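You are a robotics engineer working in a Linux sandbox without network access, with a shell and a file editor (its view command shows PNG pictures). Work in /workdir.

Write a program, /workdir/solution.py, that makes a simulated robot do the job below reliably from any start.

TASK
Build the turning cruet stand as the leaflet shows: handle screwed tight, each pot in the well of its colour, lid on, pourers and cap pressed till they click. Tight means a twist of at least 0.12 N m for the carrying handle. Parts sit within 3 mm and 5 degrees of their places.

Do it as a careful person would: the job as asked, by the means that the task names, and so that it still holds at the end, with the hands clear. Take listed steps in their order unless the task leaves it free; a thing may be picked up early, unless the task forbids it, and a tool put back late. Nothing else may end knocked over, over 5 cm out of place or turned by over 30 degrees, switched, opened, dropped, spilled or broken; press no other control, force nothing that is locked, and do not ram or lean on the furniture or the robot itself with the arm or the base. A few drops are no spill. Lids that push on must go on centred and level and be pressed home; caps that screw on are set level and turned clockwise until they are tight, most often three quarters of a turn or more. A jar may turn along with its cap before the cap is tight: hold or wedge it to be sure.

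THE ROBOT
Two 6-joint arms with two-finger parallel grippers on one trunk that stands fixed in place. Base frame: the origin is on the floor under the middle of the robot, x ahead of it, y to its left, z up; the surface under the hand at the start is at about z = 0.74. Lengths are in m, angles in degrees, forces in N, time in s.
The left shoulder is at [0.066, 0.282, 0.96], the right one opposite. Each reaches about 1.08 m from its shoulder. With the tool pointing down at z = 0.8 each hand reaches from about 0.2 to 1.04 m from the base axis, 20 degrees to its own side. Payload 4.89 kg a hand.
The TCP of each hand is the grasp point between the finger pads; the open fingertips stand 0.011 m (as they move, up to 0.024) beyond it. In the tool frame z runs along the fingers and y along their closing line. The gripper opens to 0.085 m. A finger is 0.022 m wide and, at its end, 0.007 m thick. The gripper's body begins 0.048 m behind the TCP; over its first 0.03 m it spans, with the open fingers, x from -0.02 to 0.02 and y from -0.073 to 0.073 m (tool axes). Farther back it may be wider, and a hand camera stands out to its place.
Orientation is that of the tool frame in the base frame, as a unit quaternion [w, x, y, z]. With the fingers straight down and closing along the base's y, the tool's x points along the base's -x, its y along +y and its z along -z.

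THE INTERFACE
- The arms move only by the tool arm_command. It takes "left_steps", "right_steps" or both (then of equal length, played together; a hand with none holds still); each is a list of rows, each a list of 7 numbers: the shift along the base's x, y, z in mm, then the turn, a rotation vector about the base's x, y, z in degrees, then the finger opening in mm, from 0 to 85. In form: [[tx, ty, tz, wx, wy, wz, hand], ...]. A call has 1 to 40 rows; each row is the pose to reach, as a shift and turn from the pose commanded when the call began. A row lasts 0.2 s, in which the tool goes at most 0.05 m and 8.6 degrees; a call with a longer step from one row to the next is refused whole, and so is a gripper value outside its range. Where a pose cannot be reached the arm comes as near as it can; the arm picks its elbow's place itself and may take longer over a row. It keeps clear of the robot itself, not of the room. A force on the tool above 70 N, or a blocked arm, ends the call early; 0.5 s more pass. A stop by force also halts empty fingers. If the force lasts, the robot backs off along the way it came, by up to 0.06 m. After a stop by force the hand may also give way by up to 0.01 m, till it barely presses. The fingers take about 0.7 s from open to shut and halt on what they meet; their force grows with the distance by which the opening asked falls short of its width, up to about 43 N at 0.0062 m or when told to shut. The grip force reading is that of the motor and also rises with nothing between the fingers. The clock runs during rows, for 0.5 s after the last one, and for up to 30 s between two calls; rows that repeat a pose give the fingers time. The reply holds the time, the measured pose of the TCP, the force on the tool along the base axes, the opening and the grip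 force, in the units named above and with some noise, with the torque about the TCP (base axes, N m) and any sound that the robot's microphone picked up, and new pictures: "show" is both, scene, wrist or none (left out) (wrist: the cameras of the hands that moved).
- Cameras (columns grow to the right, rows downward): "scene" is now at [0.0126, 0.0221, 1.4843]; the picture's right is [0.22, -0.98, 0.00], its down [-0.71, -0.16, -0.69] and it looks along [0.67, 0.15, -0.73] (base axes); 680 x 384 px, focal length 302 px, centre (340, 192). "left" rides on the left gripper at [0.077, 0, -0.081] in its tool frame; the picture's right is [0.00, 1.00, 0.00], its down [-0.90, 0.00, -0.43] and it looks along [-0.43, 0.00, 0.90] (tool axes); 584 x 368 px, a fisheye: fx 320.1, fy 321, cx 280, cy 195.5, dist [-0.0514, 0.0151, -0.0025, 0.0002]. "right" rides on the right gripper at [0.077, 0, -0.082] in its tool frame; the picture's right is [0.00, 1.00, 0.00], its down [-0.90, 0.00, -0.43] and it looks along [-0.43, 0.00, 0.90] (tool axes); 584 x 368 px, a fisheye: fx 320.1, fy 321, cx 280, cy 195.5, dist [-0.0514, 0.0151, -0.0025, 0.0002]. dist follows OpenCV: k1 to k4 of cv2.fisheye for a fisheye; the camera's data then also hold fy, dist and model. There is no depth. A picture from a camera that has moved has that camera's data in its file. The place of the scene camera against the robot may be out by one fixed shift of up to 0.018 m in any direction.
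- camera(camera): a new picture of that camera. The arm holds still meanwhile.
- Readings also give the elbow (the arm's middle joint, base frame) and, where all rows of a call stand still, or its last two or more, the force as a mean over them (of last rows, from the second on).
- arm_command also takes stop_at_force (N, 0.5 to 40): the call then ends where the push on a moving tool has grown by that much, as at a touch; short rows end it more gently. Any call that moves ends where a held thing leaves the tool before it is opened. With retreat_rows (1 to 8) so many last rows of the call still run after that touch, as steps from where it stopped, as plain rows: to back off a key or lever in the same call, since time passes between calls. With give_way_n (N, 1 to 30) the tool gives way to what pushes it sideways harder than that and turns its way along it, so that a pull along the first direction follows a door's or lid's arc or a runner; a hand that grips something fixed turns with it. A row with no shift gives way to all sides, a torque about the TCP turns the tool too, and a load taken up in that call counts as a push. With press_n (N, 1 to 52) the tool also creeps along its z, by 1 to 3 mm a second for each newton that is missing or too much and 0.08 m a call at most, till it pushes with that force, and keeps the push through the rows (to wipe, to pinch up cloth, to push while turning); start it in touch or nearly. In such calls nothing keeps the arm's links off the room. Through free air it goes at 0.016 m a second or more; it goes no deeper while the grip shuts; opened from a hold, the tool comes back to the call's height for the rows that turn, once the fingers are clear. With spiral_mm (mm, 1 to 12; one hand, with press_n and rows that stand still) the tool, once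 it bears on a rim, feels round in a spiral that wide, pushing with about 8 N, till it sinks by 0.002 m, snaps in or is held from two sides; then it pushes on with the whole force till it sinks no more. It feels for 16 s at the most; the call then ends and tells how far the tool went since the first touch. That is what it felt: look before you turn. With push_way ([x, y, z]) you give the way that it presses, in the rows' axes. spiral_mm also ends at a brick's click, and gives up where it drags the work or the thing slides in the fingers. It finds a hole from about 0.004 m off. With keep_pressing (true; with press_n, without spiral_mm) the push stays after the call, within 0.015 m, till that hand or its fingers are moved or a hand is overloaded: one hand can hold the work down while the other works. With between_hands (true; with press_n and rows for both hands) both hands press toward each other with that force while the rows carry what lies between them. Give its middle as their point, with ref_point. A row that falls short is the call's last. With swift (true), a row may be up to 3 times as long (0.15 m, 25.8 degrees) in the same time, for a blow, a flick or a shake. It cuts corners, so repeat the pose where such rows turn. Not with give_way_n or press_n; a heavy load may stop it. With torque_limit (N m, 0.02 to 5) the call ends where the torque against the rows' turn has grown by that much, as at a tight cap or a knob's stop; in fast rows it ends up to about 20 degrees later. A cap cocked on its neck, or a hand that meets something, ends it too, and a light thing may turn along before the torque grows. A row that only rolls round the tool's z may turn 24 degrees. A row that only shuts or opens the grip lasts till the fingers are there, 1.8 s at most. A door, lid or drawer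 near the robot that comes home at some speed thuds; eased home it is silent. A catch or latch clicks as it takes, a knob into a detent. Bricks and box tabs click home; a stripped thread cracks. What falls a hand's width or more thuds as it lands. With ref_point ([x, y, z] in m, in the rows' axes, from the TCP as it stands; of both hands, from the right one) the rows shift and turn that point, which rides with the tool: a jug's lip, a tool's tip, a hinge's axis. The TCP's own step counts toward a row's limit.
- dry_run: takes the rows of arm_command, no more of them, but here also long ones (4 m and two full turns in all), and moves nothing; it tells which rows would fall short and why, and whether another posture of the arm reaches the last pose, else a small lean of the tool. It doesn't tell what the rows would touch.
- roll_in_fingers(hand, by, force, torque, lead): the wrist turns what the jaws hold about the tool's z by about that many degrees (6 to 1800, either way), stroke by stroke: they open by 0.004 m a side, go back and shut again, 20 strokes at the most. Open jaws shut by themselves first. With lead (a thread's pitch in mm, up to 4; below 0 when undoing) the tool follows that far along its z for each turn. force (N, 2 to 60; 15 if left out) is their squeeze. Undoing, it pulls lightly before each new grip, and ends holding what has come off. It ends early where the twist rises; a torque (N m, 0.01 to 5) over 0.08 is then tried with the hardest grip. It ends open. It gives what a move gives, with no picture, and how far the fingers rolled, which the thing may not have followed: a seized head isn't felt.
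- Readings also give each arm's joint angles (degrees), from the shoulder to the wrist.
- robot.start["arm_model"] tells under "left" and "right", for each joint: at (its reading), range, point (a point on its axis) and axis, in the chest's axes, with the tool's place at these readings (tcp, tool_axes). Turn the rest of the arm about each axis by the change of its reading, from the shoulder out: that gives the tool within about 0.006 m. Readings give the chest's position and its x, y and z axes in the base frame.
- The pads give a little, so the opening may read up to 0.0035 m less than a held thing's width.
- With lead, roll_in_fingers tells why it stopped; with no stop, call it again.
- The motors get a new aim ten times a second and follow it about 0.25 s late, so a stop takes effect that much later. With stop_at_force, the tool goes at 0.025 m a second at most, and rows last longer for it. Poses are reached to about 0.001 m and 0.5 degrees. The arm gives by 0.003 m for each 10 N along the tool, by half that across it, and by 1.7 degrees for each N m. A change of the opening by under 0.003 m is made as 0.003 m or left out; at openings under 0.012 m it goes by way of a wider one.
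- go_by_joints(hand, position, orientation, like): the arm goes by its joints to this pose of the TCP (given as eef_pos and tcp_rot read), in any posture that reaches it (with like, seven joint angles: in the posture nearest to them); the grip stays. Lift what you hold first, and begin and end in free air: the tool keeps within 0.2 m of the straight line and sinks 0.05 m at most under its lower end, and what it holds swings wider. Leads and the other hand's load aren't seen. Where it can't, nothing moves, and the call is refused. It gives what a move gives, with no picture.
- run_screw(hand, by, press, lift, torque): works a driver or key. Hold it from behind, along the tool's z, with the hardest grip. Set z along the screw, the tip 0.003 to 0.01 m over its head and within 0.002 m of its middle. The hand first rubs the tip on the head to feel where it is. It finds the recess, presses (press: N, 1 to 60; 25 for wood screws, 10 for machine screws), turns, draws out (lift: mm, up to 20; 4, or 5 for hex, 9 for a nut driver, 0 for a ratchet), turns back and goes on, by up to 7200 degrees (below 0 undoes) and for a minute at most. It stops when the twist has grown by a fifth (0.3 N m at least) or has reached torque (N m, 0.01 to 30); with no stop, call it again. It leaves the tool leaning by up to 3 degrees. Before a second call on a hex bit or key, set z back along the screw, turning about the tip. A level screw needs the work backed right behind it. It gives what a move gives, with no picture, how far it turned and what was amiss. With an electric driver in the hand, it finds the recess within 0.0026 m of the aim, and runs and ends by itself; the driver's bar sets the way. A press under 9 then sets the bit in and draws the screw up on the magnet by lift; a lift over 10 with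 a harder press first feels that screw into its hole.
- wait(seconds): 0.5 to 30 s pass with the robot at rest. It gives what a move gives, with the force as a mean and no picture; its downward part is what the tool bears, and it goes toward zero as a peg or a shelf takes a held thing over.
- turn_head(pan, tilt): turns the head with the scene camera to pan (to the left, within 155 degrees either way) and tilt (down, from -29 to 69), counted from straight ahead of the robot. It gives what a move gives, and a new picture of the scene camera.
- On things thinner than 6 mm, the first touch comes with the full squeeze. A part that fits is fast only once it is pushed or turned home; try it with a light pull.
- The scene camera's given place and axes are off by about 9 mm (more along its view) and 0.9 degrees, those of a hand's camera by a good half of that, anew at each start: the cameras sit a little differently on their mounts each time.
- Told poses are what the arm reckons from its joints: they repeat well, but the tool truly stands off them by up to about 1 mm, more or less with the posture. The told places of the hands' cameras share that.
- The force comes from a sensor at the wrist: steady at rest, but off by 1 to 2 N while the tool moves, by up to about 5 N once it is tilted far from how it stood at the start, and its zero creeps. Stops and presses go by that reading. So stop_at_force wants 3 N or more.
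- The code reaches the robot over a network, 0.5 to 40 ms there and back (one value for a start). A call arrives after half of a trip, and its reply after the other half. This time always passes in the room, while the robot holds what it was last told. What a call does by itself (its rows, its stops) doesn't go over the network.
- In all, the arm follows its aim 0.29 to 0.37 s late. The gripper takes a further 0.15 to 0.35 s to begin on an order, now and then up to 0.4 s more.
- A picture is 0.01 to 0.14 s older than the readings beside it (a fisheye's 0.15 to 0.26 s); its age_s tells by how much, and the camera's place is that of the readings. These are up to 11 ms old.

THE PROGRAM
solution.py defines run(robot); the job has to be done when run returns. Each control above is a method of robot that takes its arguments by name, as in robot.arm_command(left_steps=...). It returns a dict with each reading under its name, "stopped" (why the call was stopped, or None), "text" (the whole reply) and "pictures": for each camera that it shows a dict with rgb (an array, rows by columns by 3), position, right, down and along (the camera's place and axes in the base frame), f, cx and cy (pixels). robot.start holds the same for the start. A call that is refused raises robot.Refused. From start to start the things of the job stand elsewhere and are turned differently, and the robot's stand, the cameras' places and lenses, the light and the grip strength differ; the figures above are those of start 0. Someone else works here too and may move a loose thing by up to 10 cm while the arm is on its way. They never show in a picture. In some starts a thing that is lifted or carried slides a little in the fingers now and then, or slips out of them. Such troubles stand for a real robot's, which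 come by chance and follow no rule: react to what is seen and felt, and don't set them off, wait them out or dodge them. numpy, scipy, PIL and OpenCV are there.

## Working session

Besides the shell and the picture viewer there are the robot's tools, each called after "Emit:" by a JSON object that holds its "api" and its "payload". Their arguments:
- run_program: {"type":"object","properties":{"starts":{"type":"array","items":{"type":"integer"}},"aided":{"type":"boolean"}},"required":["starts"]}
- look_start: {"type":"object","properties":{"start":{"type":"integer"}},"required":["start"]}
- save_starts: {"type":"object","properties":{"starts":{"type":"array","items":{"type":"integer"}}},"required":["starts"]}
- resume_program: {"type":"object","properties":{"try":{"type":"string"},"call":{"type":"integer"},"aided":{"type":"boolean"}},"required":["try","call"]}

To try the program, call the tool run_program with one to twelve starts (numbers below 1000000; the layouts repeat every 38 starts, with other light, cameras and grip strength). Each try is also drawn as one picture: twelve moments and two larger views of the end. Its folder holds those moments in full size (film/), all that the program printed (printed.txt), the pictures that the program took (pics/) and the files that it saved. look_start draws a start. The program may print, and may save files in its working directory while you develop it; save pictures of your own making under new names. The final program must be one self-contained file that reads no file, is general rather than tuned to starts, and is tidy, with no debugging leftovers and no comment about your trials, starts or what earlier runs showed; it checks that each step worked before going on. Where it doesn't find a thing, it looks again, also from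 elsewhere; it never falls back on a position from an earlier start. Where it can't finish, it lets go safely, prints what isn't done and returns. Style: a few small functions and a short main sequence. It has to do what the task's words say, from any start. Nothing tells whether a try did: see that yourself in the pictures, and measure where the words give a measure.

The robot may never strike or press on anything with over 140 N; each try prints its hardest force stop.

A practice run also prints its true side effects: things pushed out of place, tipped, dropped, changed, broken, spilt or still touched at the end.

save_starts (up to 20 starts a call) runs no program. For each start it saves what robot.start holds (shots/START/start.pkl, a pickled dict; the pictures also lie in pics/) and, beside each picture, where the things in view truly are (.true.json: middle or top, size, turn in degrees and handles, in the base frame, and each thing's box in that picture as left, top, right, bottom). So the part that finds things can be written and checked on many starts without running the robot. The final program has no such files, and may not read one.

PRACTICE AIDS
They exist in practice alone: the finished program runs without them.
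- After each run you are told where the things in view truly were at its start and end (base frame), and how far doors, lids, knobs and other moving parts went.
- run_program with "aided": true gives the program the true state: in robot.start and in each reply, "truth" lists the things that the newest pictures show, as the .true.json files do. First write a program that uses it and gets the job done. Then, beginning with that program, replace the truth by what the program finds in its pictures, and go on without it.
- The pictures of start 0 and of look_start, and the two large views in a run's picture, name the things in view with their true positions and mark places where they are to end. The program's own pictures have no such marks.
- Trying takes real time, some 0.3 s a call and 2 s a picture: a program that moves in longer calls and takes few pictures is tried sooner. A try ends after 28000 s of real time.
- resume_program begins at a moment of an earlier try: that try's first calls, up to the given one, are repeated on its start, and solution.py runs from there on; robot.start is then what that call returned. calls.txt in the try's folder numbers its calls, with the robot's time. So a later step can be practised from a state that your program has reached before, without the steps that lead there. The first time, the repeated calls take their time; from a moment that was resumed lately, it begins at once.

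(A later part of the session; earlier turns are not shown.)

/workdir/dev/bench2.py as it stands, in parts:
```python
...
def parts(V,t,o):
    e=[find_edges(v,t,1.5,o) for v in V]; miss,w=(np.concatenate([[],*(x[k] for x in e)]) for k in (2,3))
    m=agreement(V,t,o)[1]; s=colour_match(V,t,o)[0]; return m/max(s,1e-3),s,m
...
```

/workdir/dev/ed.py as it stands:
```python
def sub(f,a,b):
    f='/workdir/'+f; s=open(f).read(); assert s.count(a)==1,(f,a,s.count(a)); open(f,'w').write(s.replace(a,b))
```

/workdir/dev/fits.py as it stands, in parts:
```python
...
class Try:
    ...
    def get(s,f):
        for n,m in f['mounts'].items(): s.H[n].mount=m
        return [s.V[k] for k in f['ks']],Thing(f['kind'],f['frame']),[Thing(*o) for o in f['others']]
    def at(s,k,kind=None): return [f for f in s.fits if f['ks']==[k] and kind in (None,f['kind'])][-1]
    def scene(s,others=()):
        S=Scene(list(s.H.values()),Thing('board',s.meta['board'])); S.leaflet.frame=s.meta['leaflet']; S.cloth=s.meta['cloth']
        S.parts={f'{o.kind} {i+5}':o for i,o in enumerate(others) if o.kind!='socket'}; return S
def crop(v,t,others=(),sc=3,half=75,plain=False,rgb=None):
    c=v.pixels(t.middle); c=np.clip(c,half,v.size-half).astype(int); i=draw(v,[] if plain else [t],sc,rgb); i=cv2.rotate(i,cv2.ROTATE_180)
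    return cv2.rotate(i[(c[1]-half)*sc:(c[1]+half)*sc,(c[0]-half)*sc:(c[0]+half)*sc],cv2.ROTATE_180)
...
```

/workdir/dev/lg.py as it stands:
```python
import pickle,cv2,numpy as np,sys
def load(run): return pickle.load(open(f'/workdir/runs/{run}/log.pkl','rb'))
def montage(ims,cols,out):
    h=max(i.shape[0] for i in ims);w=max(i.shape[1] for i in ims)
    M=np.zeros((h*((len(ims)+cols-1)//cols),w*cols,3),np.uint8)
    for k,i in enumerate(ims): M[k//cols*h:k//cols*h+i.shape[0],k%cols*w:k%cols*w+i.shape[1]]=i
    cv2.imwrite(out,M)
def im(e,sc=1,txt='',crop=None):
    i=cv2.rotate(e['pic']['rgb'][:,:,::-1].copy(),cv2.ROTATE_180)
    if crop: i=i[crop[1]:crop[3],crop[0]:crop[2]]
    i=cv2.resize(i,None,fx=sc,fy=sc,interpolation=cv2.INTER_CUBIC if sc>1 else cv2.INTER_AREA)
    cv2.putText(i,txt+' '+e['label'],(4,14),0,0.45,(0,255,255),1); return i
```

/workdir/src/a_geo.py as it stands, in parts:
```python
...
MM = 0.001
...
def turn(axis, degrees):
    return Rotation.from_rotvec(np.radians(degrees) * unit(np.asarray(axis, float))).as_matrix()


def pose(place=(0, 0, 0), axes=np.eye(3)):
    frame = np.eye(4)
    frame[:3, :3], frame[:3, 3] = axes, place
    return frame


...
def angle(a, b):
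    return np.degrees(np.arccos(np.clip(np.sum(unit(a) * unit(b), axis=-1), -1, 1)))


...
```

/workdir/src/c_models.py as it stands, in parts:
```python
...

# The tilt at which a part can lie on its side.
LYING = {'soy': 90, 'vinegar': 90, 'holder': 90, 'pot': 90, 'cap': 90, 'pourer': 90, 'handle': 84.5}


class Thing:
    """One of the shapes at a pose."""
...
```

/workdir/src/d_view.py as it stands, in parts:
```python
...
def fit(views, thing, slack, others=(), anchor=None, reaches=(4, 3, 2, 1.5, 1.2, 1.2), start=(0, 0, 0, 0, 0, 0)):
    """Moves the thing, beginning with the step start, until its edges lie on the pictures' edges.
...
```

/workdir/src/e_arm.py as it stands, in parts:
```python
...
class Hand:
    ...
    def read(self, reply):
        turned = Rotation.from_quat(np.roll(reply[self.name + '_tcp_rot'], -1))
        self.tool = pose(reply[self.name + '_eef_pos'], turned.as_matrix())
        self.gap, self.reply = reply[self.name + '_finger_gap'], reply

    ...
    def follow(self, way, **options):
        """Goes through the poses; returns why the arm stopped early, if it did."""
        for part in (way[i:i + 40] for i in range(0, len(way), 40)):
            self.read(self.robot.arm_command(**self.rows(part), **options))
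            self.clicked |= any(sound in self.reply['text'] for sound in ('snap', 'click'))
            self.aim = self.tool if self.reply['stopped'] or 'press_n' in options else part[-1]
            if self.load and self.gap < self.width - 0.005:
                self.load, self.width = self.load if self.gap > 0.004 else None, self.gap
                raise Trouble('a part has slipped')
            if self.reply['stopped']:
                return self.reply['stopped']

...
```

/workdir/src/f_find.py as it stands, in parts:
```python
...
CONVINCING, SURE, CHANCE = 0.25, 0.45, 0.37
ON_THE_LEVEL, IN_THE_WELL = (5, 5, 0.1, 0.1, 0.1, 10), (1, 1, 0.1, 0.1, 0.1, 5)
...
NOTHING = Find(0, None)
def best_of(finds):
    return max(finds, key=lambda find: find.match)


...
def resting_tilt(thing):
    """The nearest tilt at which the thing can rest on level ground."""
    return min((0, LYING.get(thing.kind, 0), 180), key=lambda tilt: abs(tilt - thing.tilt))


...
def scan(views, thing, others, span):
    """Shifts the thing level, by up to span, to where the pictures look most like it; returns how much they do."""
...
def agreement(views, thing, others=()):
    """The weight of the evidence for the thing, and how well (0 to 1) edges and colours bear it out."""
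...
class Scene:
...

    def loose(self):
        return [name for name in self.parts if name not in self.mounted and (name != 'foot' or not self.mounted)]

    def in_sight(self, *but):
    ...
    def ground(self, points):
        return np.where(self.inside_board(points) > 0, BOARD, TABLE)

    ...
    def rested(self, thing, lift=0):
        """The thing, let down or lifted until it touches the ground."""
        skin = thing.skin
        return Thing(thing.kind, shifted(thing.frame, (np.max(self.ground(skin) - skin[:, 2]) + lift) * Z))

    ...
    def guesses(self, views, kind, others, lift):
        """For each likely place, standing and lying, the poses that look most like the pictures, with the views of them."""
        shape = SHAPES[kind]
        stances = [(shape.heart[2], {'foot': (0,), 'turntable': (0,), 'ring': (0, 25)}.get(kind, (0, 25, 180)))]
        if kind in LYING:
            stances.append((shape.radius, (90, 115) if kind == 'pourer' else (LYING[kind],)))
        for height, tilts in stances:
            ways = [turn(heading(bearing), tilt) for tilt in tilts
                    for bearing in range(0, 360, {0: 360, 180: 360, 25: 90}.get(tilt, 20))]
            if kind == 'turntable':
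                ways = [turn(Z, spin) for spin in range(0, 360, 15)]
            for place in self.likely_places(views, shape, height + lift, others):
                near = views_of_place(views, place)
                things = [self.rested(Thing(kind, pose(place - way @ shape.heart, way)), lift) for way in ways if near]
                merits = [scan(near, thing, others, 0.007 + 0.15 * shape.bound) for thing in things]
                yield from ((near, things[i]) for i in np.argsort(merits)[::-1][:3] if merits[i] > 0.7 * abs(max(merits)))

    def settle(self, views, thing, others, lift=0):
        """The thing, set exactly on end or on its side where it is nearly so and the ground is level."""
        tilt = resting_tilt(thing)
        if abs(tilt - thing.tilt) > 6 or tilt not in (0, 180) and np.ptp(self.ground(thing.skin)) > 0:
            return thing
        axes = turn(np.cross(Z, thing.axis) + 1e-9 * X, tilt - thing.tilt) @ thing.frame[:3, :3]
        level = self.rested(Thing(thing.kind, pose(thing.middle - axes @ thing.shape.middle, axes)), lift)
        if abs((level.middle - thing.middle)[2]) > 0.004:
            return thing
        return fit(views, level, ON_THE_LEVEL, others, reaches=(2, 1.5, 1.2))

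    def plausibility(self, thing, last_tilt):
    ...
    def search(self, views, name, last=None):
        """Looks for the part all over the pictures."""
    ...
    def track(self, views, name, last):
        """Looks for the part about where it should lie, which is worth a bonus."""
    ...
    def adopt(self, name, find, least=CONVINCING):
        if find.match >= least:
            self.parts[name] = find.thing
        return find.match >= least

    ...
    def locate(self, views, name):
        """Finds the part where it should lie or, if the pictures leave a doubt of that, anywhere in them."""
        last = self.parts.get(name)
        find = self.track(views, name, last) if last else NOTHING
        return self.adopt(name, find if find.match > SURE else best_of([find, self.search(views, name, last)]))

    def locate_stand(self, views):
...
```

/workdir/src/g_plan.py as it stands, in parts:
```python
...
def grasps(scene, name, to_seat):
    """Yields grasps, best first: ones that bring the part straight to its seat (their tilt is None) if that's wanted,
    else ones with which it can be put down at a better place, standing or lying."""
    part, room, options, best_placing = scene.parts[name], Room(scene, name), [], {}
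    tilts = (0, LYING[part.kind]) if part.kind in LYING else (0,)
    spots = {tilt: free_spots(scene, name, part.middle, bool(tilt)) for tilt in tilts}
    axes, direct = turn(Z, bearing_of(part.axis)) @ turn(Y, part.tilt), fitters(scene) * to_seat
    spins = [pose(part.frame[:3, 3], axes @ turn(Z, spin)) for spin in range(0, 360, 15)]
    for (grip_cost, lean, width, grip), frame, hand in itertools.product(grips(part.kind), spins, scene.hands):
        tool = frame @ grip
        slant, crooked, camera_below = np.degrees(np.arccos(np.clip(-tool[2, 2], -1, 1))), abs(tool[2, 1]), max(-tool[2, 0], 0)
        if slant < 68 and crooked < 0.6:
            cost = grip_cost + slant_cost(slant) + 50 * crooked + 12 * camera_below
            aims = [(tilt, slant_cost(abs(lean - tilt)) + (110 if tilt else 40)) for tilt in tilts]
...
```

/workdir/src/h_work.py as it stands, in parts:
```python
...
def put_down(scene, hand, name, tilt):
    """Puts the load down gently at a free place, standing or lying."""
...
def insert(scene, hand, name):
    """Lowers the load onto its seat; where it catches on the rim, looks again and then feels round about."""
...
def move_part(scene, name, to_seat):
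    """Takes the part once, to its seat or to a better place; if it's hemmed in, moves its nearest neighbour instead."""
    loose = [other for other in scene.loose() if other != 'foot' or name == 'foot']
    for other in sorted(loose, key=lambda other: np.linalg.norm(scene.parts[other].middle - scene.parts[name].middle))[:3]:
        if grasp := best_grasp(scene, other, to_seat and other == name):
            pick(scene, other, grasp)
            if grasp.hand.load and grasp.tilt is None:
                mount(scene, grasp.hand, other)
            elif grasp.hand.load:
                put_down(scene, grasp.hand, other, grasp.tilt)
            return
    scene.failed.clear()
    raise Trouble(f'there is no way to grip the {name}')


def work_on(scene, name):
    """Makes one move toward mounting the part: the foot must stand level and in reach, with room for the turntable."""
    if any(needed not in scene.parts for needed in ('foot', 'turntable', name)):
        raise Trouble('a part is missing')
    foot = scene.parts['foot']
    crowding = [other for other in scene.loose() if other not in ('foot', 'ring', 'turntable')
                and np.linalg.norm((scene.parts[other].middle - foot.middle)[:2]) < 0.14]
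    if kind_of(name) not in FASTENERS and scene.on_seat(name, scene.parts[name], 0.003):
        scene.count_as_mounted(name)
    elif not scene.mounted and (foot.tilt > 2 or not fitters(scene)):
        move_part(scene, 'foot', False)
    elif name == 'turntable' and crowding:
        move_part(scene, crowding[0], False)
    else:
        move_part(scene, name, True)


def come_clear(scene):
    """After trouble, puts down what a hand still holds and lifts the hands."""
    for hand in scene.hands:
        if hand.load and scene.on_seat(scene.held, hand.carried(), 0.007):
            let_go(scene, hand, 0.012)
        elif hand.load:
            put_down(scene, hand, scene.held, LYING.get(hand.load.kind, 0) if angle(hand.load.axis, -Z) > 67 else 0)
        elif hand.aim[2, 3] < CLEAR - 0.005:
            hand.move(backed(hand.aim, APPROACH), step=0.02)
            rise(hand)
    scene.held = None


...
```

```bash
cd /workdir/dev; python - <<'E'
from lg import *
import numpy as np
for run in ('018_start122','018_start126','018_start124','018_start133','016_start2'):
    L=load(run)
    for k,(n,kw,d) in enumerate(L):
        t=d.get('text','')
        if n=='arm_command' and d.get('stopped') and 'push' not in d['stopped'] and 'touch' not in d['stopped']:
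            h='left' if 'left_steps' in kw else 'right'
            print(run,k,len(kw[h+'_steps']),d['stopped'],'| gap',d[h+'_finger_gap'],d[h+'_finger_force'],np.round(d[h+'_eef_pos'],3),[l for l in t.split('\n') if 'heard' in l or 'row' in l], 'prev', np.round(L[k-1][2].get(h+'_eef_pos',0),3), 'next gap',L[k+1][2].get(h+'_finger_gap'))
    print({d.get('stopped') for n,kw,d in L})
E
cat > /tmp/h1.py <<'E'
import sys; sys.path.insert(0,'/workdir/dev')
from fits import *
ims=[]
for run,ks in (('018_start126',((329,'pourer'),(334,'pourer'),(339,'pourer'))),('018_start124',((335,'cap'),(339,'cap'))),('018_start131',((261,'cap'),))):
    T=None; T=Try(run)
    for k,kind in ks:
        V,t,o=T.get(T.at(k,kind)); v=V[0]
        g=np.uint8(255*np.clip(v.light/np.percentile(v.light,99),0,1)**(1/2.2))
        ims+=[crop(v,t,plain=True,sc=2,half=100,rgb=g),crop(v,t,sc=2,half=100,rgb=g)]
montage(ims,4,'/tmp/m.png')
E
timeout 200 python /tmp/h1.py
```

```text
018_start122 30 11 stopped in row 5 (left hand): the held thing left the tool; the commanded pose is now the measured one | gap 0.0043 1.7 [0.552 0.085 0.886] ['stopped in row 5 (left hand): the held thing left the tool; the commanded pose is now the measured one'] prev [0.531 0.084 0.795] next gap 0.0
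018_start122 31 33 stopped in row 25 (left hand): the force on the tool changed by as much as was asked; the commanded pose now lies on the row's line, as far along as the tool got | gap 0.0 25.0 [0.552 0.085 0.786] ["stopped in row 25 (left hand): the force on the tool changed by as much as was asked; the commanded pose now lies on the row's line, as far along as the tool got"] prev [0.552 0.085 0.886] next gap 0.0199
{None, "stopped in row 25 (left hand): the force on the tool changed by as much as was asked; the commanded pose now lies on the row's line, as far along as the tool got", 'stopped in row 5 (left hand): the held thing left the tool; the commanded pose is now the measured one'}
018_start126 32 29 stopped in row 29 (left hand): the force on the tool changed by as much as was asked; the commanded pose now lies on the row's line, as far along as the tool got | gap 0.0521 32.3 [0.746 0.09  0.795] ["stopped in row 29 (left hand): the force on the tool changed by as much as was asked; the commanded pose now lies on the row's line, as far along as the tool got"] prev 0 next gap 0.0638
018_start126 47 25 stopped in row 24 (left hand): the force on the tool changed by as much as was asked; the commanded pose now lies on the row's line, as far along as the tool got | gap 0.0315 32.6 [0.747 0.09  0.827] ["stopped in row 24 (left hand): the force on the tool changed by as much as was asked; the commanded pose now lies on the row's line, as far along as the tool got"] prev 0 next gap 0.0441
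018_start126 62 35 stopped in row 4 (left hand): the held thing left the tool; the commanded pose is now the measured one | gap 0.0 26.5 [0.517 0.275 0.861] ['stopped in row 4 (left hand): the held thing left the tool; the commanded pose is now the measured one'] prev [0.517 0.274 0.799] next gap 0.0
018_start126 95 15 stopped in row 11 (left hand): the force on the tool changed by as much as was asked; the commanded pose now lies on the row's line, as far along as the tool got | gap 0.0296 33.0 [0.595 0.328 0.834] ["stopped in row 11 (left hand): the force on the tool changed by as much as was asked; the commanded pose now lies on the row's line, as far along as the tool got"] prev 0 next gap 0.0464
018_start126 110 11 stopped in row 9 (left hand): the force on the tool changed by as much as was asked; the commanded pose now lies on the row's line, as far along as the tool got | gap 0.0296 33.1 [0.746 0.09  0.912] ["stopped in row 9 (left hand): the force on the tool changed by as much as was asked; the commanded pose now lies on the row's line, as far along as the tool got"] prev 0 next gap 0.0445
018_start126 127 12 stopped in row 12 (left hand): the force on the tool changed by as much as was asked; the commanded pose now lies on the row's line, as far along as the tool got | gap 0.0312 33.0 [0.74  0.144 0.847] ["stopped in row 12 (left hand): the force on the tool changed by as much as was asked; the commanded pose now lies on the row's line, as far along as the tool got"] prev 0 next gap 0.0445
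018_start126 143 15 stopped in row 11 (right hand): the force on the tool changed by as much as was asked; the commanded pose now lies on the row's line, as far along as the tool got | gap 0.0467 31.9 [ 0.579 -0.211  0.797] ["stopped in row 11 (right hand): the force on the tool changed by as much as was asked; the commanded pose now lies on the row's line, as far along as the tool got"] prev 0 next gap 0.0642
018_start126 159 13 stopped in row 12 (left hand): the force on the tool changed by as much as was asked; the commanded pose now lies on the row's line, as far along as the tool got | gap 0.0479 32.8 [0.802 0.094 0.836] ["stopped in row 12 (left hand): the force on the tool changed by as much as was asked; the commanded pose now lies on the row's line, as far along as the tool got"] prev 0 next gap 0.06
018_start126 175 15 stopped in row 12 (right hand): the force on the tool changed by as much as was asked; the commanded pose now lies on the row's line, as far along as the tool got | gap 0.0433 32.4 [0.694 0.327 0.786] ["stopped in row 12 (right hand): the force on the tool changed by as much as was asked; the commanded pose now lies on the row's line, as far along as the tool got"] prev 0 next gap 0.0604
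018_start126 191 15 stopped in row 11 (left hand): the force on the tool changed by as much as was asked; the commanded pose now lies on the row's line, as far along as the tool got | gap 0.0433 32.7 [0.726 0.287 0.801] ["stopped in row 11 (left hand): the force on the tool changed by as much as was asked; the commanded pose now lies on the row's line, as far along as the tool got"] prev 0 next gap 0.0604
018_start126 206 13 stopped in row 11 (left hand): the force on the tool changed by as much as was asked; the commanded pose now lies on the row's line, as far along as the tool got | gap 0.0437 32.8 [0.751 0.034 0.843] ["stopped in row 11 (left hand): the force on the tool changed by as much as was asked; the commanded pose now lies on the row's line, as far along as the tool got"] prev 0 next gap 0.0555
018_start126 223 15 stopped in row 13 (right hand): the force on the tool changed by as much as was asked; the commanded pose now lies on the row's line, as far along as the tool got | gap 0.0433 33.0 [0.694 0.326 0.785] ["stopped in row 13 (right hand): the force on the tool changed by as much as was asked; the commanded pose now lies on the row's line, as far along as the tool got"] prev 0 next gap 0.0604
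018_start126 239 16 stopped in row 13 (left hand): the force on the tool changed by as much as was asked; the commanded pose now lies on the row's line, as far along as the tool got | gap 0.0433 32.6 [0.727 0.286 0.799] ["stopped in row 13 (left hand): the force on the tool changed by as much as was asked; the commanded pose now lies on the row's line, as far along as the tool got"] prev 0 next gap 0.0604
018_start126 255 12 stopped in row 10 (left hand): the force on the tool changed by as much as was asked; the commanded pose now lies on the row's line, as far along as the tool got | gap 0.0437 32.4 [0.69  0.085 0.843] ["stopped in row 10 (left hand): the force on the tool changed by as much as was asked; the commanded pose now lies on the row's line, as far along as the tool got"] prev 0 next gap 0.0555
018_start126 271 15 stopped in row 11 (right hand): the force on the tool changed by as much as was asked; the commanded pose now lies on the row's line, as far along as the tool got | gap 0.0243 32.9 [ 0.571 -0.212  0.785] ["stopped in row 11 (right hand): the force on the tool changed by as much as was asked; the commanded pose now lies on the row's line, as far along as the tool got"] prev 0 next gap 0.041
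018_start126 286 15 stopped in row 11 (right hand): the force on the tool changed by as much as was asked; the commanded pose now lies on the row's line, as far along as the tool got | gap 0.0243 33.2 [ 0.54  -0.212  0.782] ["stopped in row 11 (right hand): the force on the tool changed by as much as was asked; the commanded pose now lies on the row's line, as far along as the tool got"] prev 0 next gap 0.041
018_start126 302 13 stopped in row 12 (left hand): the force on the tool changed by as much as was asked; the commanded pose now lies on the row's line, as far along as the tool got | gap 0.0247 32.4 [0.751 0.033 0.894] ["stopped in row 12 (left hand): the force on the tool changed by as much as was asked; the commanded pose now lies on the row's line, as far along as the tool got"] prev 0 next gap 0.0247
018_start126 321 15 stopped in row 11 (left hand): the force on the tool changed by as much as was asked; the commanded pose now lies on the row's line, as far along as the tool got | gap 0.0247 32.8 [0.572 0.307 0.777] ["stopped in row 11 (left hand): the force on the tool changed by as much as was asked; the commanded pose now lies on the row's line, as far along as the tool got"] prev 0 next gap 0.0414
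018_start126 351 15 stopped in row 11 (left hand): the force on the tool changed by as much as was asked; the commanded pose now lies on the row's line, as far along as the tool got | gap 0.0331 32.8 [0.574 0.048 0.78 ] ["stopped in row 11 (left hand): the force on the tool changed by as much as was asked; the commanded pose now lies on the row's line, as far along as the tool got"] prev 0 next gap 0.0502
018_start126 366 15 stopped in row 11 (left hand): the force on the tool changed by as much as was asked; the commanded pose now lies on the row's line, as far along as the tool got | gap 0.0331 33.0 [0.575 0.048 0.78 ] ["stopped in row 11 (left hand): the force on the tool changed by as much as was asked; the commanded pose now lies on the row's line, as far along as the tool got"] prev 0 next gap 0.0505
018_start126 382 15 stopped in row 11 (right hand): the force on the tool changed by as much as was asked; the commanded pose now lies on the row's line, as far along as the tool got | gap 0.0331 32.7 [0.574 0.048 0.78 ] ["stopped in row 11 (right hand): the force on the tool changed by as much as was asked; the commanded pose now lies on the row's line, as far along as the tool got"] prev 0 next gap 0.0505
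018_start126 397 15 stopped in row 11 (right hand): the force on the tool changed by as much as was asked; the commanded pose now lies on the row's line, as far along as the tool got | gap 0.0334 32.6 [0.574 0.048 0.78 ] ["stopped in row 11 (right hand): the force on the tool changed by as much as was asked; the commanded pose now lies on the row's line, as far along as the tool got"] prev 0 next gap 0.0505
018_start126 412 15 stopped in row 11 (right hand): the force on the tool changed by as much as was asked; the commanded pose now lies on the row's line, as far along as the tool got | gap 0.0334 32.8 [0.575 0.048 0.781] ["stopped in row 11 (right hand): the force on the tool changed by as much as was asked; the commanded pose now lies on the row's line, as far along as the tool got"] prev 0 next gap 0.0505
018_start126 427 15 stopped in row 11 (right hand): the force on the tool changed by as much as was asked; the commanded pose now lies on the row's line, as far along as the tool got | gap 0.0331 32.9 [0.575 0.048 0.78 ] ["stopped in row 11 (right hand): the force on the tool changed by as much as was asked; the commanded pose now lies on the row's line, as far along as the tool got"] prev 0 next gap 0.0505
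018_start126 442 15 stopped in row 11 (right hand): the force on the tool changed by as much as was asked; the commanded pose now lies on the row's line, as far along as the tool got | gap 0.0331 32.1 [0.575 0.048 0.78 ] ["stopped in row 11 (right hand): the force on the tool changed by as much as was asked; the commanded pose now lies on the row's line, as far along as the tool got"] prev 0 next gap 0.0502
018_start126 457 15 stopped in row 11 (right hand): the force on the tool changed by as much as was asked; the commanded pose now lies on the row's line, as far along as the tool got | gap 0.0331 32.3 [0.575 0.048 0.78 ] ["stopped in row 11 (right hand): the force on the tool changed by as much as was asked; the commanded pose now lies on the row's line, as far along as the tool got"] prev 0 next gap 0.0502
{None, "stopped in row 11 (left hand): the force on the tool changed by as much as was asked; the commanded pose now lies on the row's line, as far along as the tool got", "stopped in row 29 (left hand): the force on the tool changed by as much as was asked; the commanded pose now lies on the row's line, as far along as the tool got", "stopped in row 13 (right hand): the force on the tool changed by as much as was asked; the commanded pose now lies on the row's line, as far along as the tool got", "stopped in row 12 (right hand): the force on the tool changed by as much as was asked; the commanded pose now lies on the row's line, as far along as the tool got", "stopped in row 10 (left hand): the force on the tool changed by as much as was asked; the commanded pose now lies on the row's line, as far along as the tool got", "stopped in row 9 (left hand): the force on the tool changed by as much as was asked; the commanded pose now lies on the row's line, as far along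 as the tool got", "stopped in row 11 (right hand): the force on the tool changed by as much as was asked; the commanded pose now lies on the row's line, as far along as the tool got", "stopped in row 12 (left hand): the force on the tool changed by as much as was asked; the commanded pose now lies on the row's line, as far along as the tool got", 'stopped in row 4 (left hand): the held thing left the tool; the commanded pose is now the measured one', "stopped in row 13 (left hand): the force on the tool changed by as much as was asked; the commanded pose now lies on the row's line, as far along as the tool got", "stopped in row 24 (left hand): the force on the tool changed by as much as was asked; the commanded pose now lies on the row's line, as far along as the tool got", 'the twist at the wrist rose to the torque asked for'}
018_start124 33 30 stopped in row 28 (left hand): the force on the tool changed by as much as was asked; the commanded pose now lies on the row's line, as far along as the tool got | gap 0.0504 31.7 [0.725 0.088 0.796] ["stopped in row 28 (left hand): the force on the tool changed by as much as was asked; the commanded pose now lies on the row's line, as far along as the tool got"] prev 0 next gap 0.0648
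018_start124 48 27 stopped in row 26 (left hand): the force on the tool changed by as much as was asked; the commanded pose now lies on the row's line, as far along as the tool got | gap 0.032 32.7 [0.726 0.088 0.827] ["stopped in row 26 (left hand): the force on the tool changed by as much as was asked; the commanded pose now lies on the row's line, as far along as the tool got"] prev 0 next gap 0.0445
018_start124 63 15 stopped in row 10 (left hand): the force on the tool changed by as much as was asked; the commanded pose now lies on the row's line, as far along as the tool got | gap 0.0301 32.9 [0.583 0.327 0.831] ["stopped in row 10 (left hand): the force on the tool changed by as much as was asked; the commanded pose now lies on the row's line, as far along as the tool got"] prev 0 next gap 0.0464
018_start124 78 11 stopped in row 9 (left hand): the force on the tool changed by as much as was asked; the commanded pose now lies on the row's line, as far along as the tool got | gap 0.0301 33.0 [0.725 0.088 0.912] ["stopped in row 9 (left hand): the force on the tool changed by as much as was asked; the commanded pose now lies on the row's line, as far along as the tool got"] prev 0 next gap 0.0448
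< truncated lines 35-60 >
... along as the tool got"] prev 0 next gap 0.0601
018_start133 168 15 stopped in row 12 (left hand): the force on the tool changed by as much as was asked; the commanded pose now lies on the row's line, as far along as the tool got | gap 0.0433 30.5 [0.646 0.429 0.786] ["stopped in row 12 (left hand): the force on the tool changed by as much as was asked; the commanded pose now lies on the row's line, as far along as the tool got"] prev 0 next gap 0.0601
018_start133 183 15 stopped in row 11 (left hand): the force on the tool changed by as much as was asked; the commanded pose now lies on the row's line, as far along as the tool got | gap 0.0433 30.2 [0.716 0.348 0.802] ["stopped in row 11 (left hand): the force on the tool changed by as much as was asked; the commanded pose now lies on the row's line, as far along as the tool got"] prev 0 next gap 0.0605
018_start133 198 12 stopped in row 11 (left hand): the force on the tool changed by as much as was asked; the commanded pose now lies on the row's line, as far along as the tool got | gap 0.0441 30.4 [0.664 0.097 0.844] ["stopped in row 11 (left hand): the force on the tool changed by as much as was asked; the commanded pose now lies on the row's line, as far along as the tool got"] prev 0 next gap 0.0562
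018_start133 213 12 stopped in row 11 (left hand): the force on the tool changed by as much as was asked; the commanded pose now lies on the row's line, as far along as the tool got | gap 0.0433 30.8 [0.612 0.155 0.843] ["stopped in row 11 (left hand): the force on the tool changed by as much as was asked; the commanded pose now lies on the row's line, as far along as the tool got"] prev 0 next gap 0.0566
018_start133 229 15 stopped in row 11 (right hand): the force on the tool changed by as much as was asked; the commanded pose now lies on the row's line, as far along as the tool got | gap 0.025 30.1 [ 0.75  -0.1    0.779] ["stopped in row 11 (right hand): the force on the tool changed by as much as was asked; the commanded pose now lies on the row's line, as far along as the tool got"] prev 0 next gap 0.0417
018_start133 259 15 stopped in row 10 (left hand): the force on the tool changed by as much as was asked; the commanded pose now lies on the row's line, as far along as the tool got | gap 0.025 31.0 [ 0.52  -0.092  0.781] ["stopped in row 10 (left hand): the force on the tool changed by as much as was asked; the commanded pose now lies on the row's line, as far along as the tool got"] prev 0 next gap 0.0417
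018_start133 274 13 stopped in row 11 (left hand): the force on the tool changed by as much as was asked; the commanded pose now lies on the row's line, as far along as the tool got | gap 0.025 31.1 [0.665 0.096 0.894] ["stopped in row 11 (left hand): the force on the tool changed by as much as was asked; the commanded pose now lies on the row's line, as far along as the tool got"] prev 0 next gap 0.025
018_start133 293 13 stopped in row 11 (left hand): the force on the tool changed by as much as was asked; the commanded pose now lies on the row's line, as far along as the tool got | gap 0.025 31.0 [0.611 0.156 0.894] ["stopped in row 11 (left hand): the force on the tool changed by as much as was asked; the commanded pose now lies on the row's line, as far along as the tool got"] prev 0 next gap 0.025
018_start133 311 15 stopped in row 12 (right hand): the force on the tool changed by as much as was asked; the commanded pose now lies on the row's line, as far along as the tool got | gap 0.016 30.9 [ 0.705 -0.132  0.795] ["stopped in row 12 (right hand): the force on the tool changed by as much as was asked; the commanded pose now lies on the row's line, as far along as the tool got"] prev 0 next gap 0.0316
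018_start133 327 12 stopped in row 11 (left hand): the force on the tool changed by as much as was asked; the commanded pose now lies on the row's line, as far along as the tool got | gap 0.0156 31.0 [0.722 0.15  0.866] ["stopped in row 11 (left hand): the force on the tool changed by as much as was asked; the commanded pose now lies on the row's line, as far along as the tool got"] prev 0 next gap 0.0277
018_start133 342 12 stopped in row 10 (left hand): the force on the tool changed by as much as was asked; the commanded pose now lies on the row's line, as far along as the tool got | gap 0.0335 31.0 [0.669 0.208 0.868] ["stopped in row 10 (left hand): the force on the tool changed by as much as was asked; the commanded pose now lies on the row's line, as far along as the tool got"] prev 0 next gap 0.0335
{None, "stopped in row 11 (left hand): the force on the tool changed by as much as was asked; the commanded pose now lies on the row's line, as far along as the tool got", "stopped in row 12 (right hand): the force on the tool changed by as much as was asked; the commanded pose now lies on the row's line, as far along as the tool got", "stopped in row 10 (left hand): the force on the tool changed by as much as was asked; the commanded pose now lies on the row's line, as far along as the tool got", "stopped in row 9 (left hand): the force on the tool changed by as much as was asked; the commanded pose now lies on the row's line, as far along as the tool got", "stopped in row 11 (right hand): the force on the tool changed by as much as was asked; the commanded pose now lies on the row's line, as far along as the tool got", "stopped in row 12 (left hand): the force on the tool changed by as much as was asked; the commanded pose now lies on the row's line, as far along as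 the tool got", 'stopped in row 10 (left hand): the held thing left the tool; the commanded pose is now the measured one', "stopped in row 13 (left hand): the force on the tool changed by as much as was asked; the commanded pose now lies on the row's line, as far along as the tool got", 'the twist at the wrist rose to the torque asked for', "stopped in row 25 (left hand): the force on the tool changed by as much as was asked; the commanded pose now lies on the row's line, as far along as the tool got", "stopped in row 30 (left hand): the force on the tool changed by as much as was asked; the commanded pose now lies on the row's line, as far along as the tool got"}
016_start2 33 28 stopped in row 28 (left hand): the force on the tool changed by as much as was asked; the commanded pose now lies on the row's line, as far along as the tool got | gap 0.0512 40.2 [0.774 0.119 0.795] ["stopped in row 28 (left hand): the force on the tool changed by as much as was asked; the commanded pose now lies on the row's line, as far along as the tool got"] prev 0 next gap 0.0645
016_start2 75 10 stopped in row 10 (right hand): the force on the tool changed by as much as was asked; the commanded pose now lies on the row's line, as far along as the tool got | gap 0.0332 42.8 [0.604 0.12  0.78 ] ["stopped in row 10 (right hand): the force on the tool changed by as much as was asked; the commanded pose now lies on the row's line, as far along as the tool got"] prev 0 next gap 0.05
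016_start2 90 10 stopped in row 10 (right hand): the force on the tool changed by as much as was asked; the commanded pose now lies on the row's line, as far along as the tool got | gap 0.0315 42.8 [0.828 0.27  0.807] ["stopped in row 10 (right hand): the force on the tool changed by as much as was asked; the commanded pose now lies on the row's line, as far along as the tool got"] prev 0 next gap 0.0483
016_start2 104 17 stopped in row 4 (left hand): the held thing left the tool; the commanded pose is now the measured one | gap 0.0 34.6 [0.786 0.442 0.904] ['stopped in row 4 (left hand): the held thing left the tool; the commanded pose is now the measured one'] prev [0.786 0.442 0.815] next gap 0.0
016_start2 135 26 stopped in row 26 (left hand): the force on the tool changed by as much as was asked; the commanded pose now lies on the row's line, as far along as the tool got | gap 0.0315 43.2 [0.774 0.119 0.826] ["stopped in row 26 (left hand): the force on the tool changed by as much as was asked; the commanded pose now lies on the row's line, as far along as the tool got"] prev 0 next gap 0.0441
016_start2 152 10 stopped in row 10 (right hand): the force on the tool changed by as much as was asked; the commanded pose now lies on the row's line, as far along as the tool got | gap 0.03 43.2 [0.735 0.294 0.831] ["stopped in row 10 (right hand): the force on the tool changed by as much as was asked; the commanded pose now lies on the row's line, as far along as the tool got"] prev 0 next gap 0.0464
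016_start2 168 10 stopped in row 10 (left hand): the force on the tool changed by as much as was asked; the commanded pose now lies on the row's line, as far along as the tool got | gap 0.03 42.7 [0.773 0.12  0.912] ["stopped in row 10 (left hand): the force on the tool changed by as much as was asked; the commanded pose now lies on the row's line, as far along as the tool got"] prev 0 next gap 0.0443
016_start2 185 11 stopped in row 11 (left hand): the force on the tool changed by as much as was asked; the commanded pose now lies on the row's line, as far along as the tool got | gap 0.0315 43.0 [0.73  0.084 0.844] ["stopped in row 11 (left hand): the force on the tool changed by as much as was asked; the commanded pose now lies on the row's line, as far along as the tool got"] prev 0 next gap 0.0443
016_start2 200 11 stopped in row 11 (left hand): the force on the tool changed by as much as was asked; the commanded pose now lies on the row's line, as far along as the tool got | gap 0.0477 40.5 [0.739 0.162 0.836] ["stopped in row 11 (left hand): the force on the tool changed by as much as was asked; the commanded pose now lies on the row's line, as far along as the tool got"] prev 0 next gap 0.0609
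016_start2 215 11 stopped in row 11 (left hand): the force on the tool changed by as much as was asked; the commanded pose now lies on the row's line, as far along as the tool got | gap 0.0433 41.8 [0.817 0.153 0.843] ["stopped in row 11 (left hand): the force on the tool changed by as much as was asked; the commanded pose now lies on the row's line, as far along as the tool got"] prev 0 next gap 0.0565
016_start2 230 11 stopped in row 11 (left hand): the force on the tool changed by as much as was asked; the commanded pose now lies on the row's line, as far along as the tool got | gap 0.0441 42.0 [0.809 0.075 0.842] ["stopped in row 11 (left hand): the force on the tool changed by as much as was asked; the commanded pose now lies on the row's line, as far along as the tool got"] prev 0 next gap 0.0561
016_start2 247 10 stopped in row 10 (right hand): the force on the tool changed by as much as was asked; the commanded pose now lies on the row's line, as far along as the tool got | gap 0.0248 42.7 [ 0.626 -0.18   0.78 ] ["stopped in row 10 (right hand): the force on the tool changed by as much as was asked; the commanded pose now lies on the row's line, as far along as the tool got"] prev 0 next gap 0.0412
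016_start2 263 11 stopped in row 11 (left hand): the force on the tool changed by as much as was asked; the commanded pose now lies on the row's line, as far along as the tool got | gap 0.0244 42.1 [0.818 0.153 0.894] ["stopped in row 11 (left hand): the force on the tool changed by as much as was asked; the commanded pose now lies on the row's line, as far along as the tool got"] prev 0 next gap 0.0244
016_start2 281 10 stopped in row 10 (left hand): the force on the tool changed by as much as was asked; the commanded pose now lies on the row's line, as far along as the tool got | gap 0.0248 42.6 [0.614 0.36  0.783] ["stopped in row 10 (left hand): the force on the tool changed by as much as was asked; the commanded pose now lies on the row's line, as far along as the tool got"] prev 0 next gap 0.0416
016_start2 296 10 stopped in row 10 (left hand): the force on the tool changed by as much as was asked; the commanded pose now lies on the row's line, as far along as the tool got | gap 0.0248 43.1 [0.609 0.36  0.78 ] ["stopped in row 10 (left hand): the force on the tool changed by as much as was asked; the commanded pose now lies on the row's line, as far along as the tool got"] prev 0 next gap 0.0416
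016_start2 311 11 stopped in row 11 (left hand): the force on the tool changed by as much as was asked; the commanded pose now lies on the row's line, as far along as the tool got | gap 0.0248 42.5 [0.808 0.074 0.894] ["stopped in row 11 (left hand): the force on the tool changed by as much as was asked; the commanded pose now lies on the row's line, as far along as the tool got"] prev 0 next gap 0.0248
016_start2 330 10 stopped in row 9 (right hand): the force on the tool changed by as much as was asked; the commanded pose now lies on the row's line, as far along as the tool got | gap 0.016 42.6 [ 0.774 -0.065  0.796] ["stopped in row 9 (right hand): the force on the tool changed by as much as was asked; the commanded pose now lies on the row's line, as far along as the tool got"] prev 0 next gap 0.0323
016_start2 346 10 stopped in row 10 (left hand): the force on the tool changed by as much as was asked; the commanded pose now lies on the row's line, as far along as the tool got | gap 0.016 42.5 [0.74  0.162 0.866] ["stopped in row 10 (left hand): the force on the tool changed by as much as was asked; the commanded pose now lies on the row's line, as far along as the tool got"] prev 0 next gap 0.0283
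016_start2 362 11 stopped in row 11 (left hand): the force on the tool changed by as much as was asked; the commanded pose now lies on the row's line, as far along as the tool got | gap 0.0332 42.4 [0.727 0.086 0.868] ["stopped in row 11 (left hand): the force on the tool changed by as much as was asked; the commanded pose now lies on the row's line, as far along as the tool got"] prev 0 next gap 0.0332
{None, 'the twist at the wrist rose to the torque asked for', "stopped in row 11 (left hand): the force on the tool changed by as much as was asked; the commanded pose now lies on the row's line, as far along as the tool got", "stopped in row 10 (left hand): the force on the tool changed by as much as was asked; the commanded pose now lies on the row's line, as far along as the tool got", 'stopped in row 4 (left hand): the held thing left the tool; the commanded pose is now the measured one', "stopped in row 28 (left hand): the force on the tool changed by as much as was asked; the commanded pose now lies on the row's line, as far along as the tool got", "stopped in row 10 (right hand): the force on the tool changed by as much as was asked; the commanded pose now lies on the row's line, as far along as the tool got", "stopped in row 26 (left hand): the force on the tool changed by as much as was asked; the commanded pose now lies on the row's line, as far along as the tool got", "stopped in row 9 (right hand): the force on the tool changed by as much as was asked; the commanded pose now lies on the row's line, as far along as the tool got"}
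```

View /tmp/m.png

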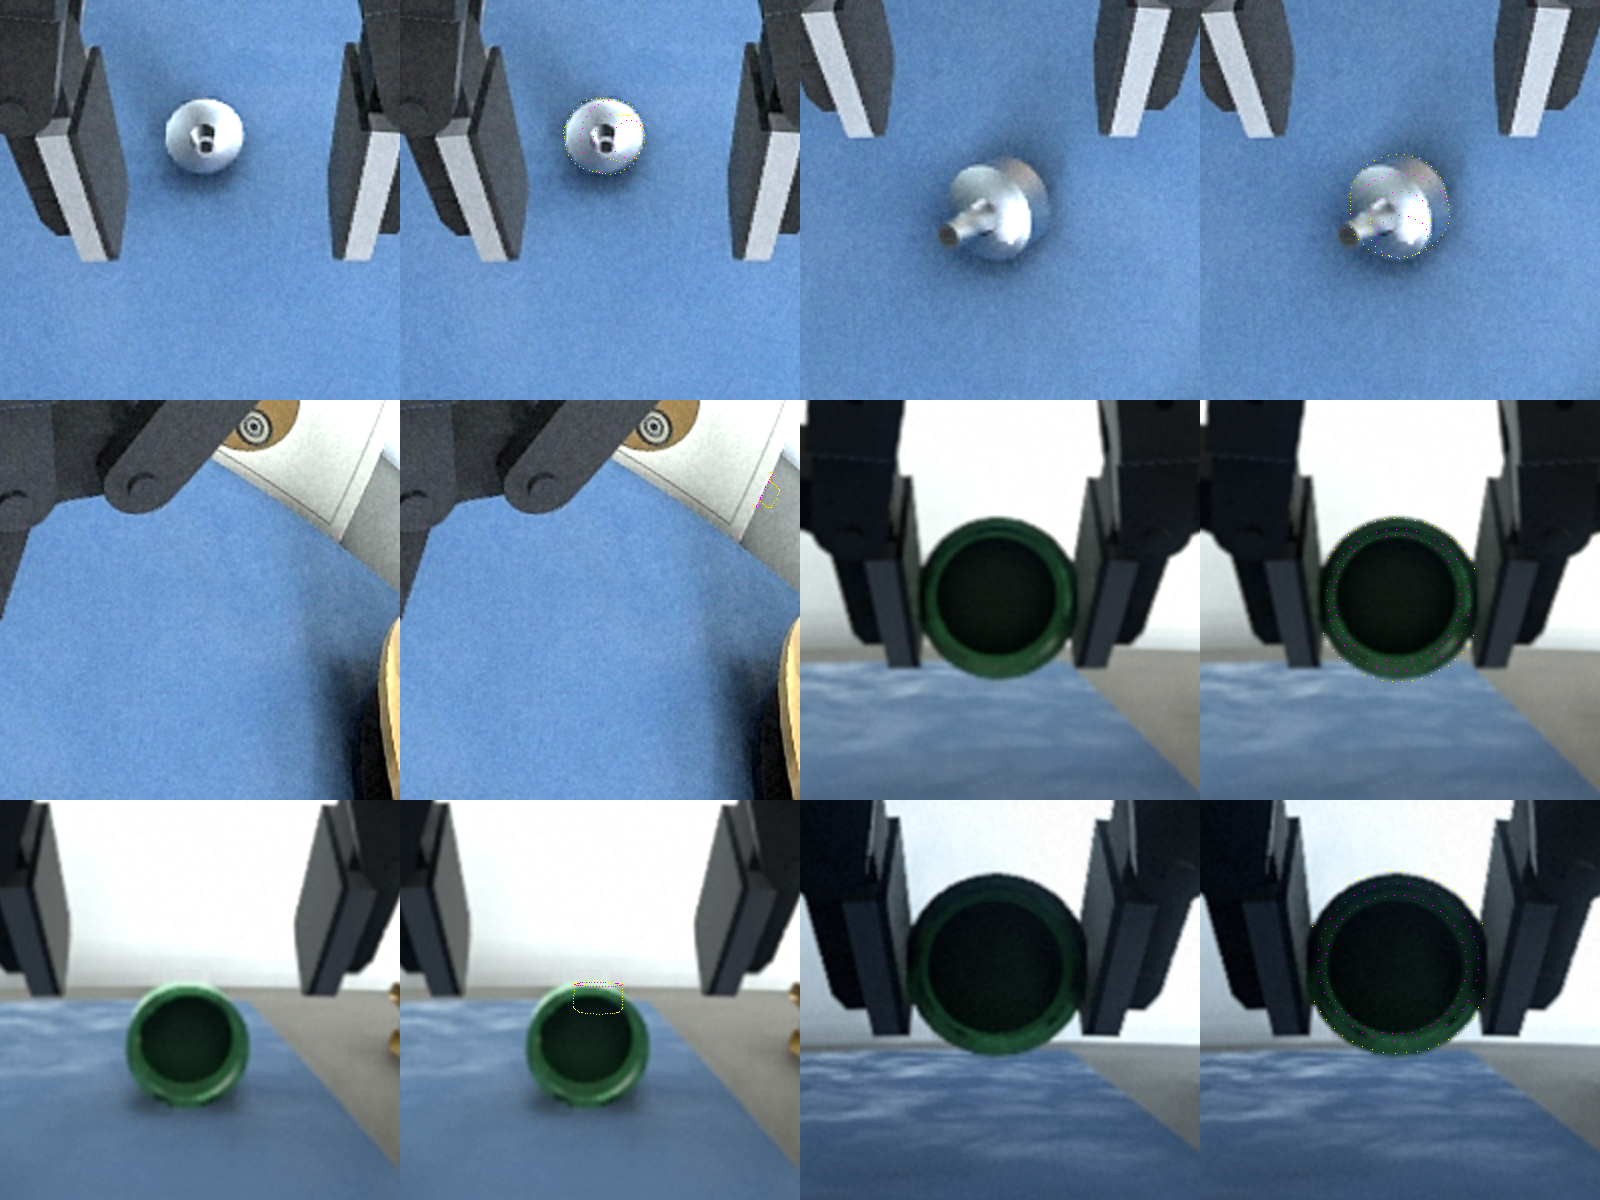

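```bash
cd /workdir; python - <<'E'
import sys; sys.path.insert(0,'/workdir/dev')
from ed import sub
sub('src/e_arm.py','''            if self.load and self.gap < self.width - 0.005:
                self.load, self.width''','''            if self.load and self.gap < self.width - 0.005:
                self.read(self.robot.wait(seconds=1.5))
                self.load, self.width''')
sub('src/c_models.py','''# The tilt at which a part can lie on its side.
LYING = {'soy': 90, 'vinegar': 90, 'holder': 90, 'pot': 90, 'cap': 90, 'pourer': 90, 'handle': 84.5}
''','''# The tilts at which a part comes to rest on its side; it is laid down at the first.
LYING = {'soy': (90,), 'vinegar': (90,), 'holder': (90,), 'pot': (90,), 'cap': (90,), 'pourer': (90, 54.4, 119.4), 'handle': (84.5,),
         'lid': (133,), 'ring': (), 'turntable': (), 'foot': ()}
''')
f='src/f_find.py'
sub(f,"min((0, LYING.get(thing.kind, 0), 180), key","min((0, *LYING[thing.kind], 180), key")
sub(f,'''        if kind in LYING:
            stances.append((shape.radius, (90, 115) if kind == 'pourer' else (LYING[kind],)))
''','''        stances += [(min(shape.radius, shape.height / 2), (tilt,)) for tilt in LYING[kind]]
''')
sub(f,'''        """The thing, set exactly on end or on its side where it is nearly so and the ground is level."""
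        tilt = resting_tilt(thing)
        if abs(tilt - thing.tilt) > 6 or tilt not in (0, 180) and np.ptp(self.ground(thing.skin)) > 0:
            return thing
        axes = turn(np.cross(Z, thing.axis) + 1e-9 * X, tilt - thing.tilt) @ thing.frame[:3, :3]
        level = self.rested(Thing(thing.kind, pose(thing.middle - axes @ thing.shape.middle, axes)), lift)
        if abs((level.middle - thing.middle)[2]) > 0.004:
            return thing
        return fit(views, level, ON_THE_LEVEL, others, reaches=(2, 1.5, 1.2))
''','''        """The thing, set exactly in the nearest pose that it can rest in, unless it's seen to lean on something."""
        tilt = resting_tilt(thing)
        if np.ptp(self.ground(thing.skin)) > 0 and (abs(tilt - thing.tilt) > 6 or tilt not in (0, 180)):
            return thing
        axes = turn(np.cross(Z, thing.axis) + 1e-9 * X, tilt - thing.tilt) @ thing.frame[:3, :3]
        level = self.rested(Thing(thing.kind, pose(thing.middle - axes @ thing.shape.middle, axes)), lift)
        scan(views, level, others, MM + abs((level.middle - thing.middle)[2]))
        fit(views, level, ON_THE_LEVEL, others, reaches=(3, 2, 1.5, 1.2))
        return level if agreement(views, level, others)[1] > 0.7 * agreement(views, thing, others)[1] else thing
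''')
sub(f,'''        """Finds the part where it should lie or, if the pictures leave a doubt of that, anywhere in them."""
        last = self.parts.get(name)
        find = self.track(views, name, last) if last else NOTHING
        return self.adopt(name, find if find.match > SURE else best_of([find, self.search(views, name, last)]))
''','''        """Finds the part where it should lie or, in doubt, elsewhere; on one picture alone, only if that's sure and nearby."""
        last = self.parts.get(name)
        finds = [self.track(views, name, last) if last else NOTHING]
        if finds[0].match < SURE:
            find = self.search(views, name, last)
            if len(views) > 1 or find.match > SURE and np.linalg.norm(find.thing.middle - last.middle) < 0.13:
                finds.append(find)
        return self.adopt(name, best_of(finds))
''')
f='src/g_plan.py'
sub(f,"    tilts = (0, LYING[part.kind]) if part.kind in LYING else (0,)\n","    tilts = (0, *LYING[part.kind][:1])\n")
f='src/h_work.py'
sub(f,'''    loose = [other for other in scene.loose() if other != 'foot' or name == 'foot']
    for other in sorted(loose, key=lambda other: np.linalg.norm(scene.parts[other].middle - scene.parts[name].middle))[:3]:
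''','''    for other in [name, *scene.neighbours(name, 0.11)[:2]]:
''')
sub(f,'''    foot = scene.parts['foot']
    crowding = [other for other in scene.loose() if other not in ('foot', 'ring', 'turntable')
                and np.linalg.norm((scene.parts[other].middle - foot.middle)[:2]) < 0.14]
''','''    crowding = scene.neighbours('foot', 0.14)
''')
sub(f,"(foot.tilt > 2 or","(scene.parts['foot'].tilt > 2 or")
sub(f,"    elif name == 'turntable' and crowding:","    elif name == 'turntable' and crowding and crowding[0] != name:")
sub('src/f_find.py','''    def loose(self):
        return [name for name in self.parts if name not in self.mounted and (name != 'foot' or not self.mounted)]
''','''    def neighbours(self, name, within):
        """The loose parts near this one, nearest first."""
        apart = {other: np.linalg.norm((part.middle - self.parts[name].middle)[:2]) for other, part in self.parts.items()}
        return [other for other in sorted(apart, key=apart.get) if other not in (name, 'foot', *self.mounted) and apart[other] < within]
''')
sub(f,'''            put_down(scene, hand, scene.held, LYING.get(hand.load.kind, 0) if angle(hand.load.axis, -Z) > 67 else 0)
''','''            put_down(scene, hand, scene.held, LYING[hand.load.kind][0] if angle(hand.load.axis, -Z) > 67 else 0)
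''')
E
grep -n "LYING\|loose()" src/*.py | cut -c1-160
```

```text
src/c_models.py:55:LYING = {'soy': (90,), 'vinegar': (90,), 'holder': (90,), 'pot': (90,), 'cap': (90,), 'pourer': (90, 54.4, 119.4), 'handle': (84.5,),
src/f_find.py:24:    return min((0, *LYING[thing.kind], 180), key=lambda tilt: abs(tilt - thing.tilt))
src/f_find.py:187:        stances += [(min(shape.radius, shape.height / 2), (tilt,)) for tilt in LYING[kind]]
src/g_plan.py:157:    tilts = (0, *LYING[part.kind][:1])
src/h_work.py:260:            put_down(scene, hand, scene.held, LYING[hand.load.kind][0] if angle(hand.load.axis, -Z) > 67 else 0)
```

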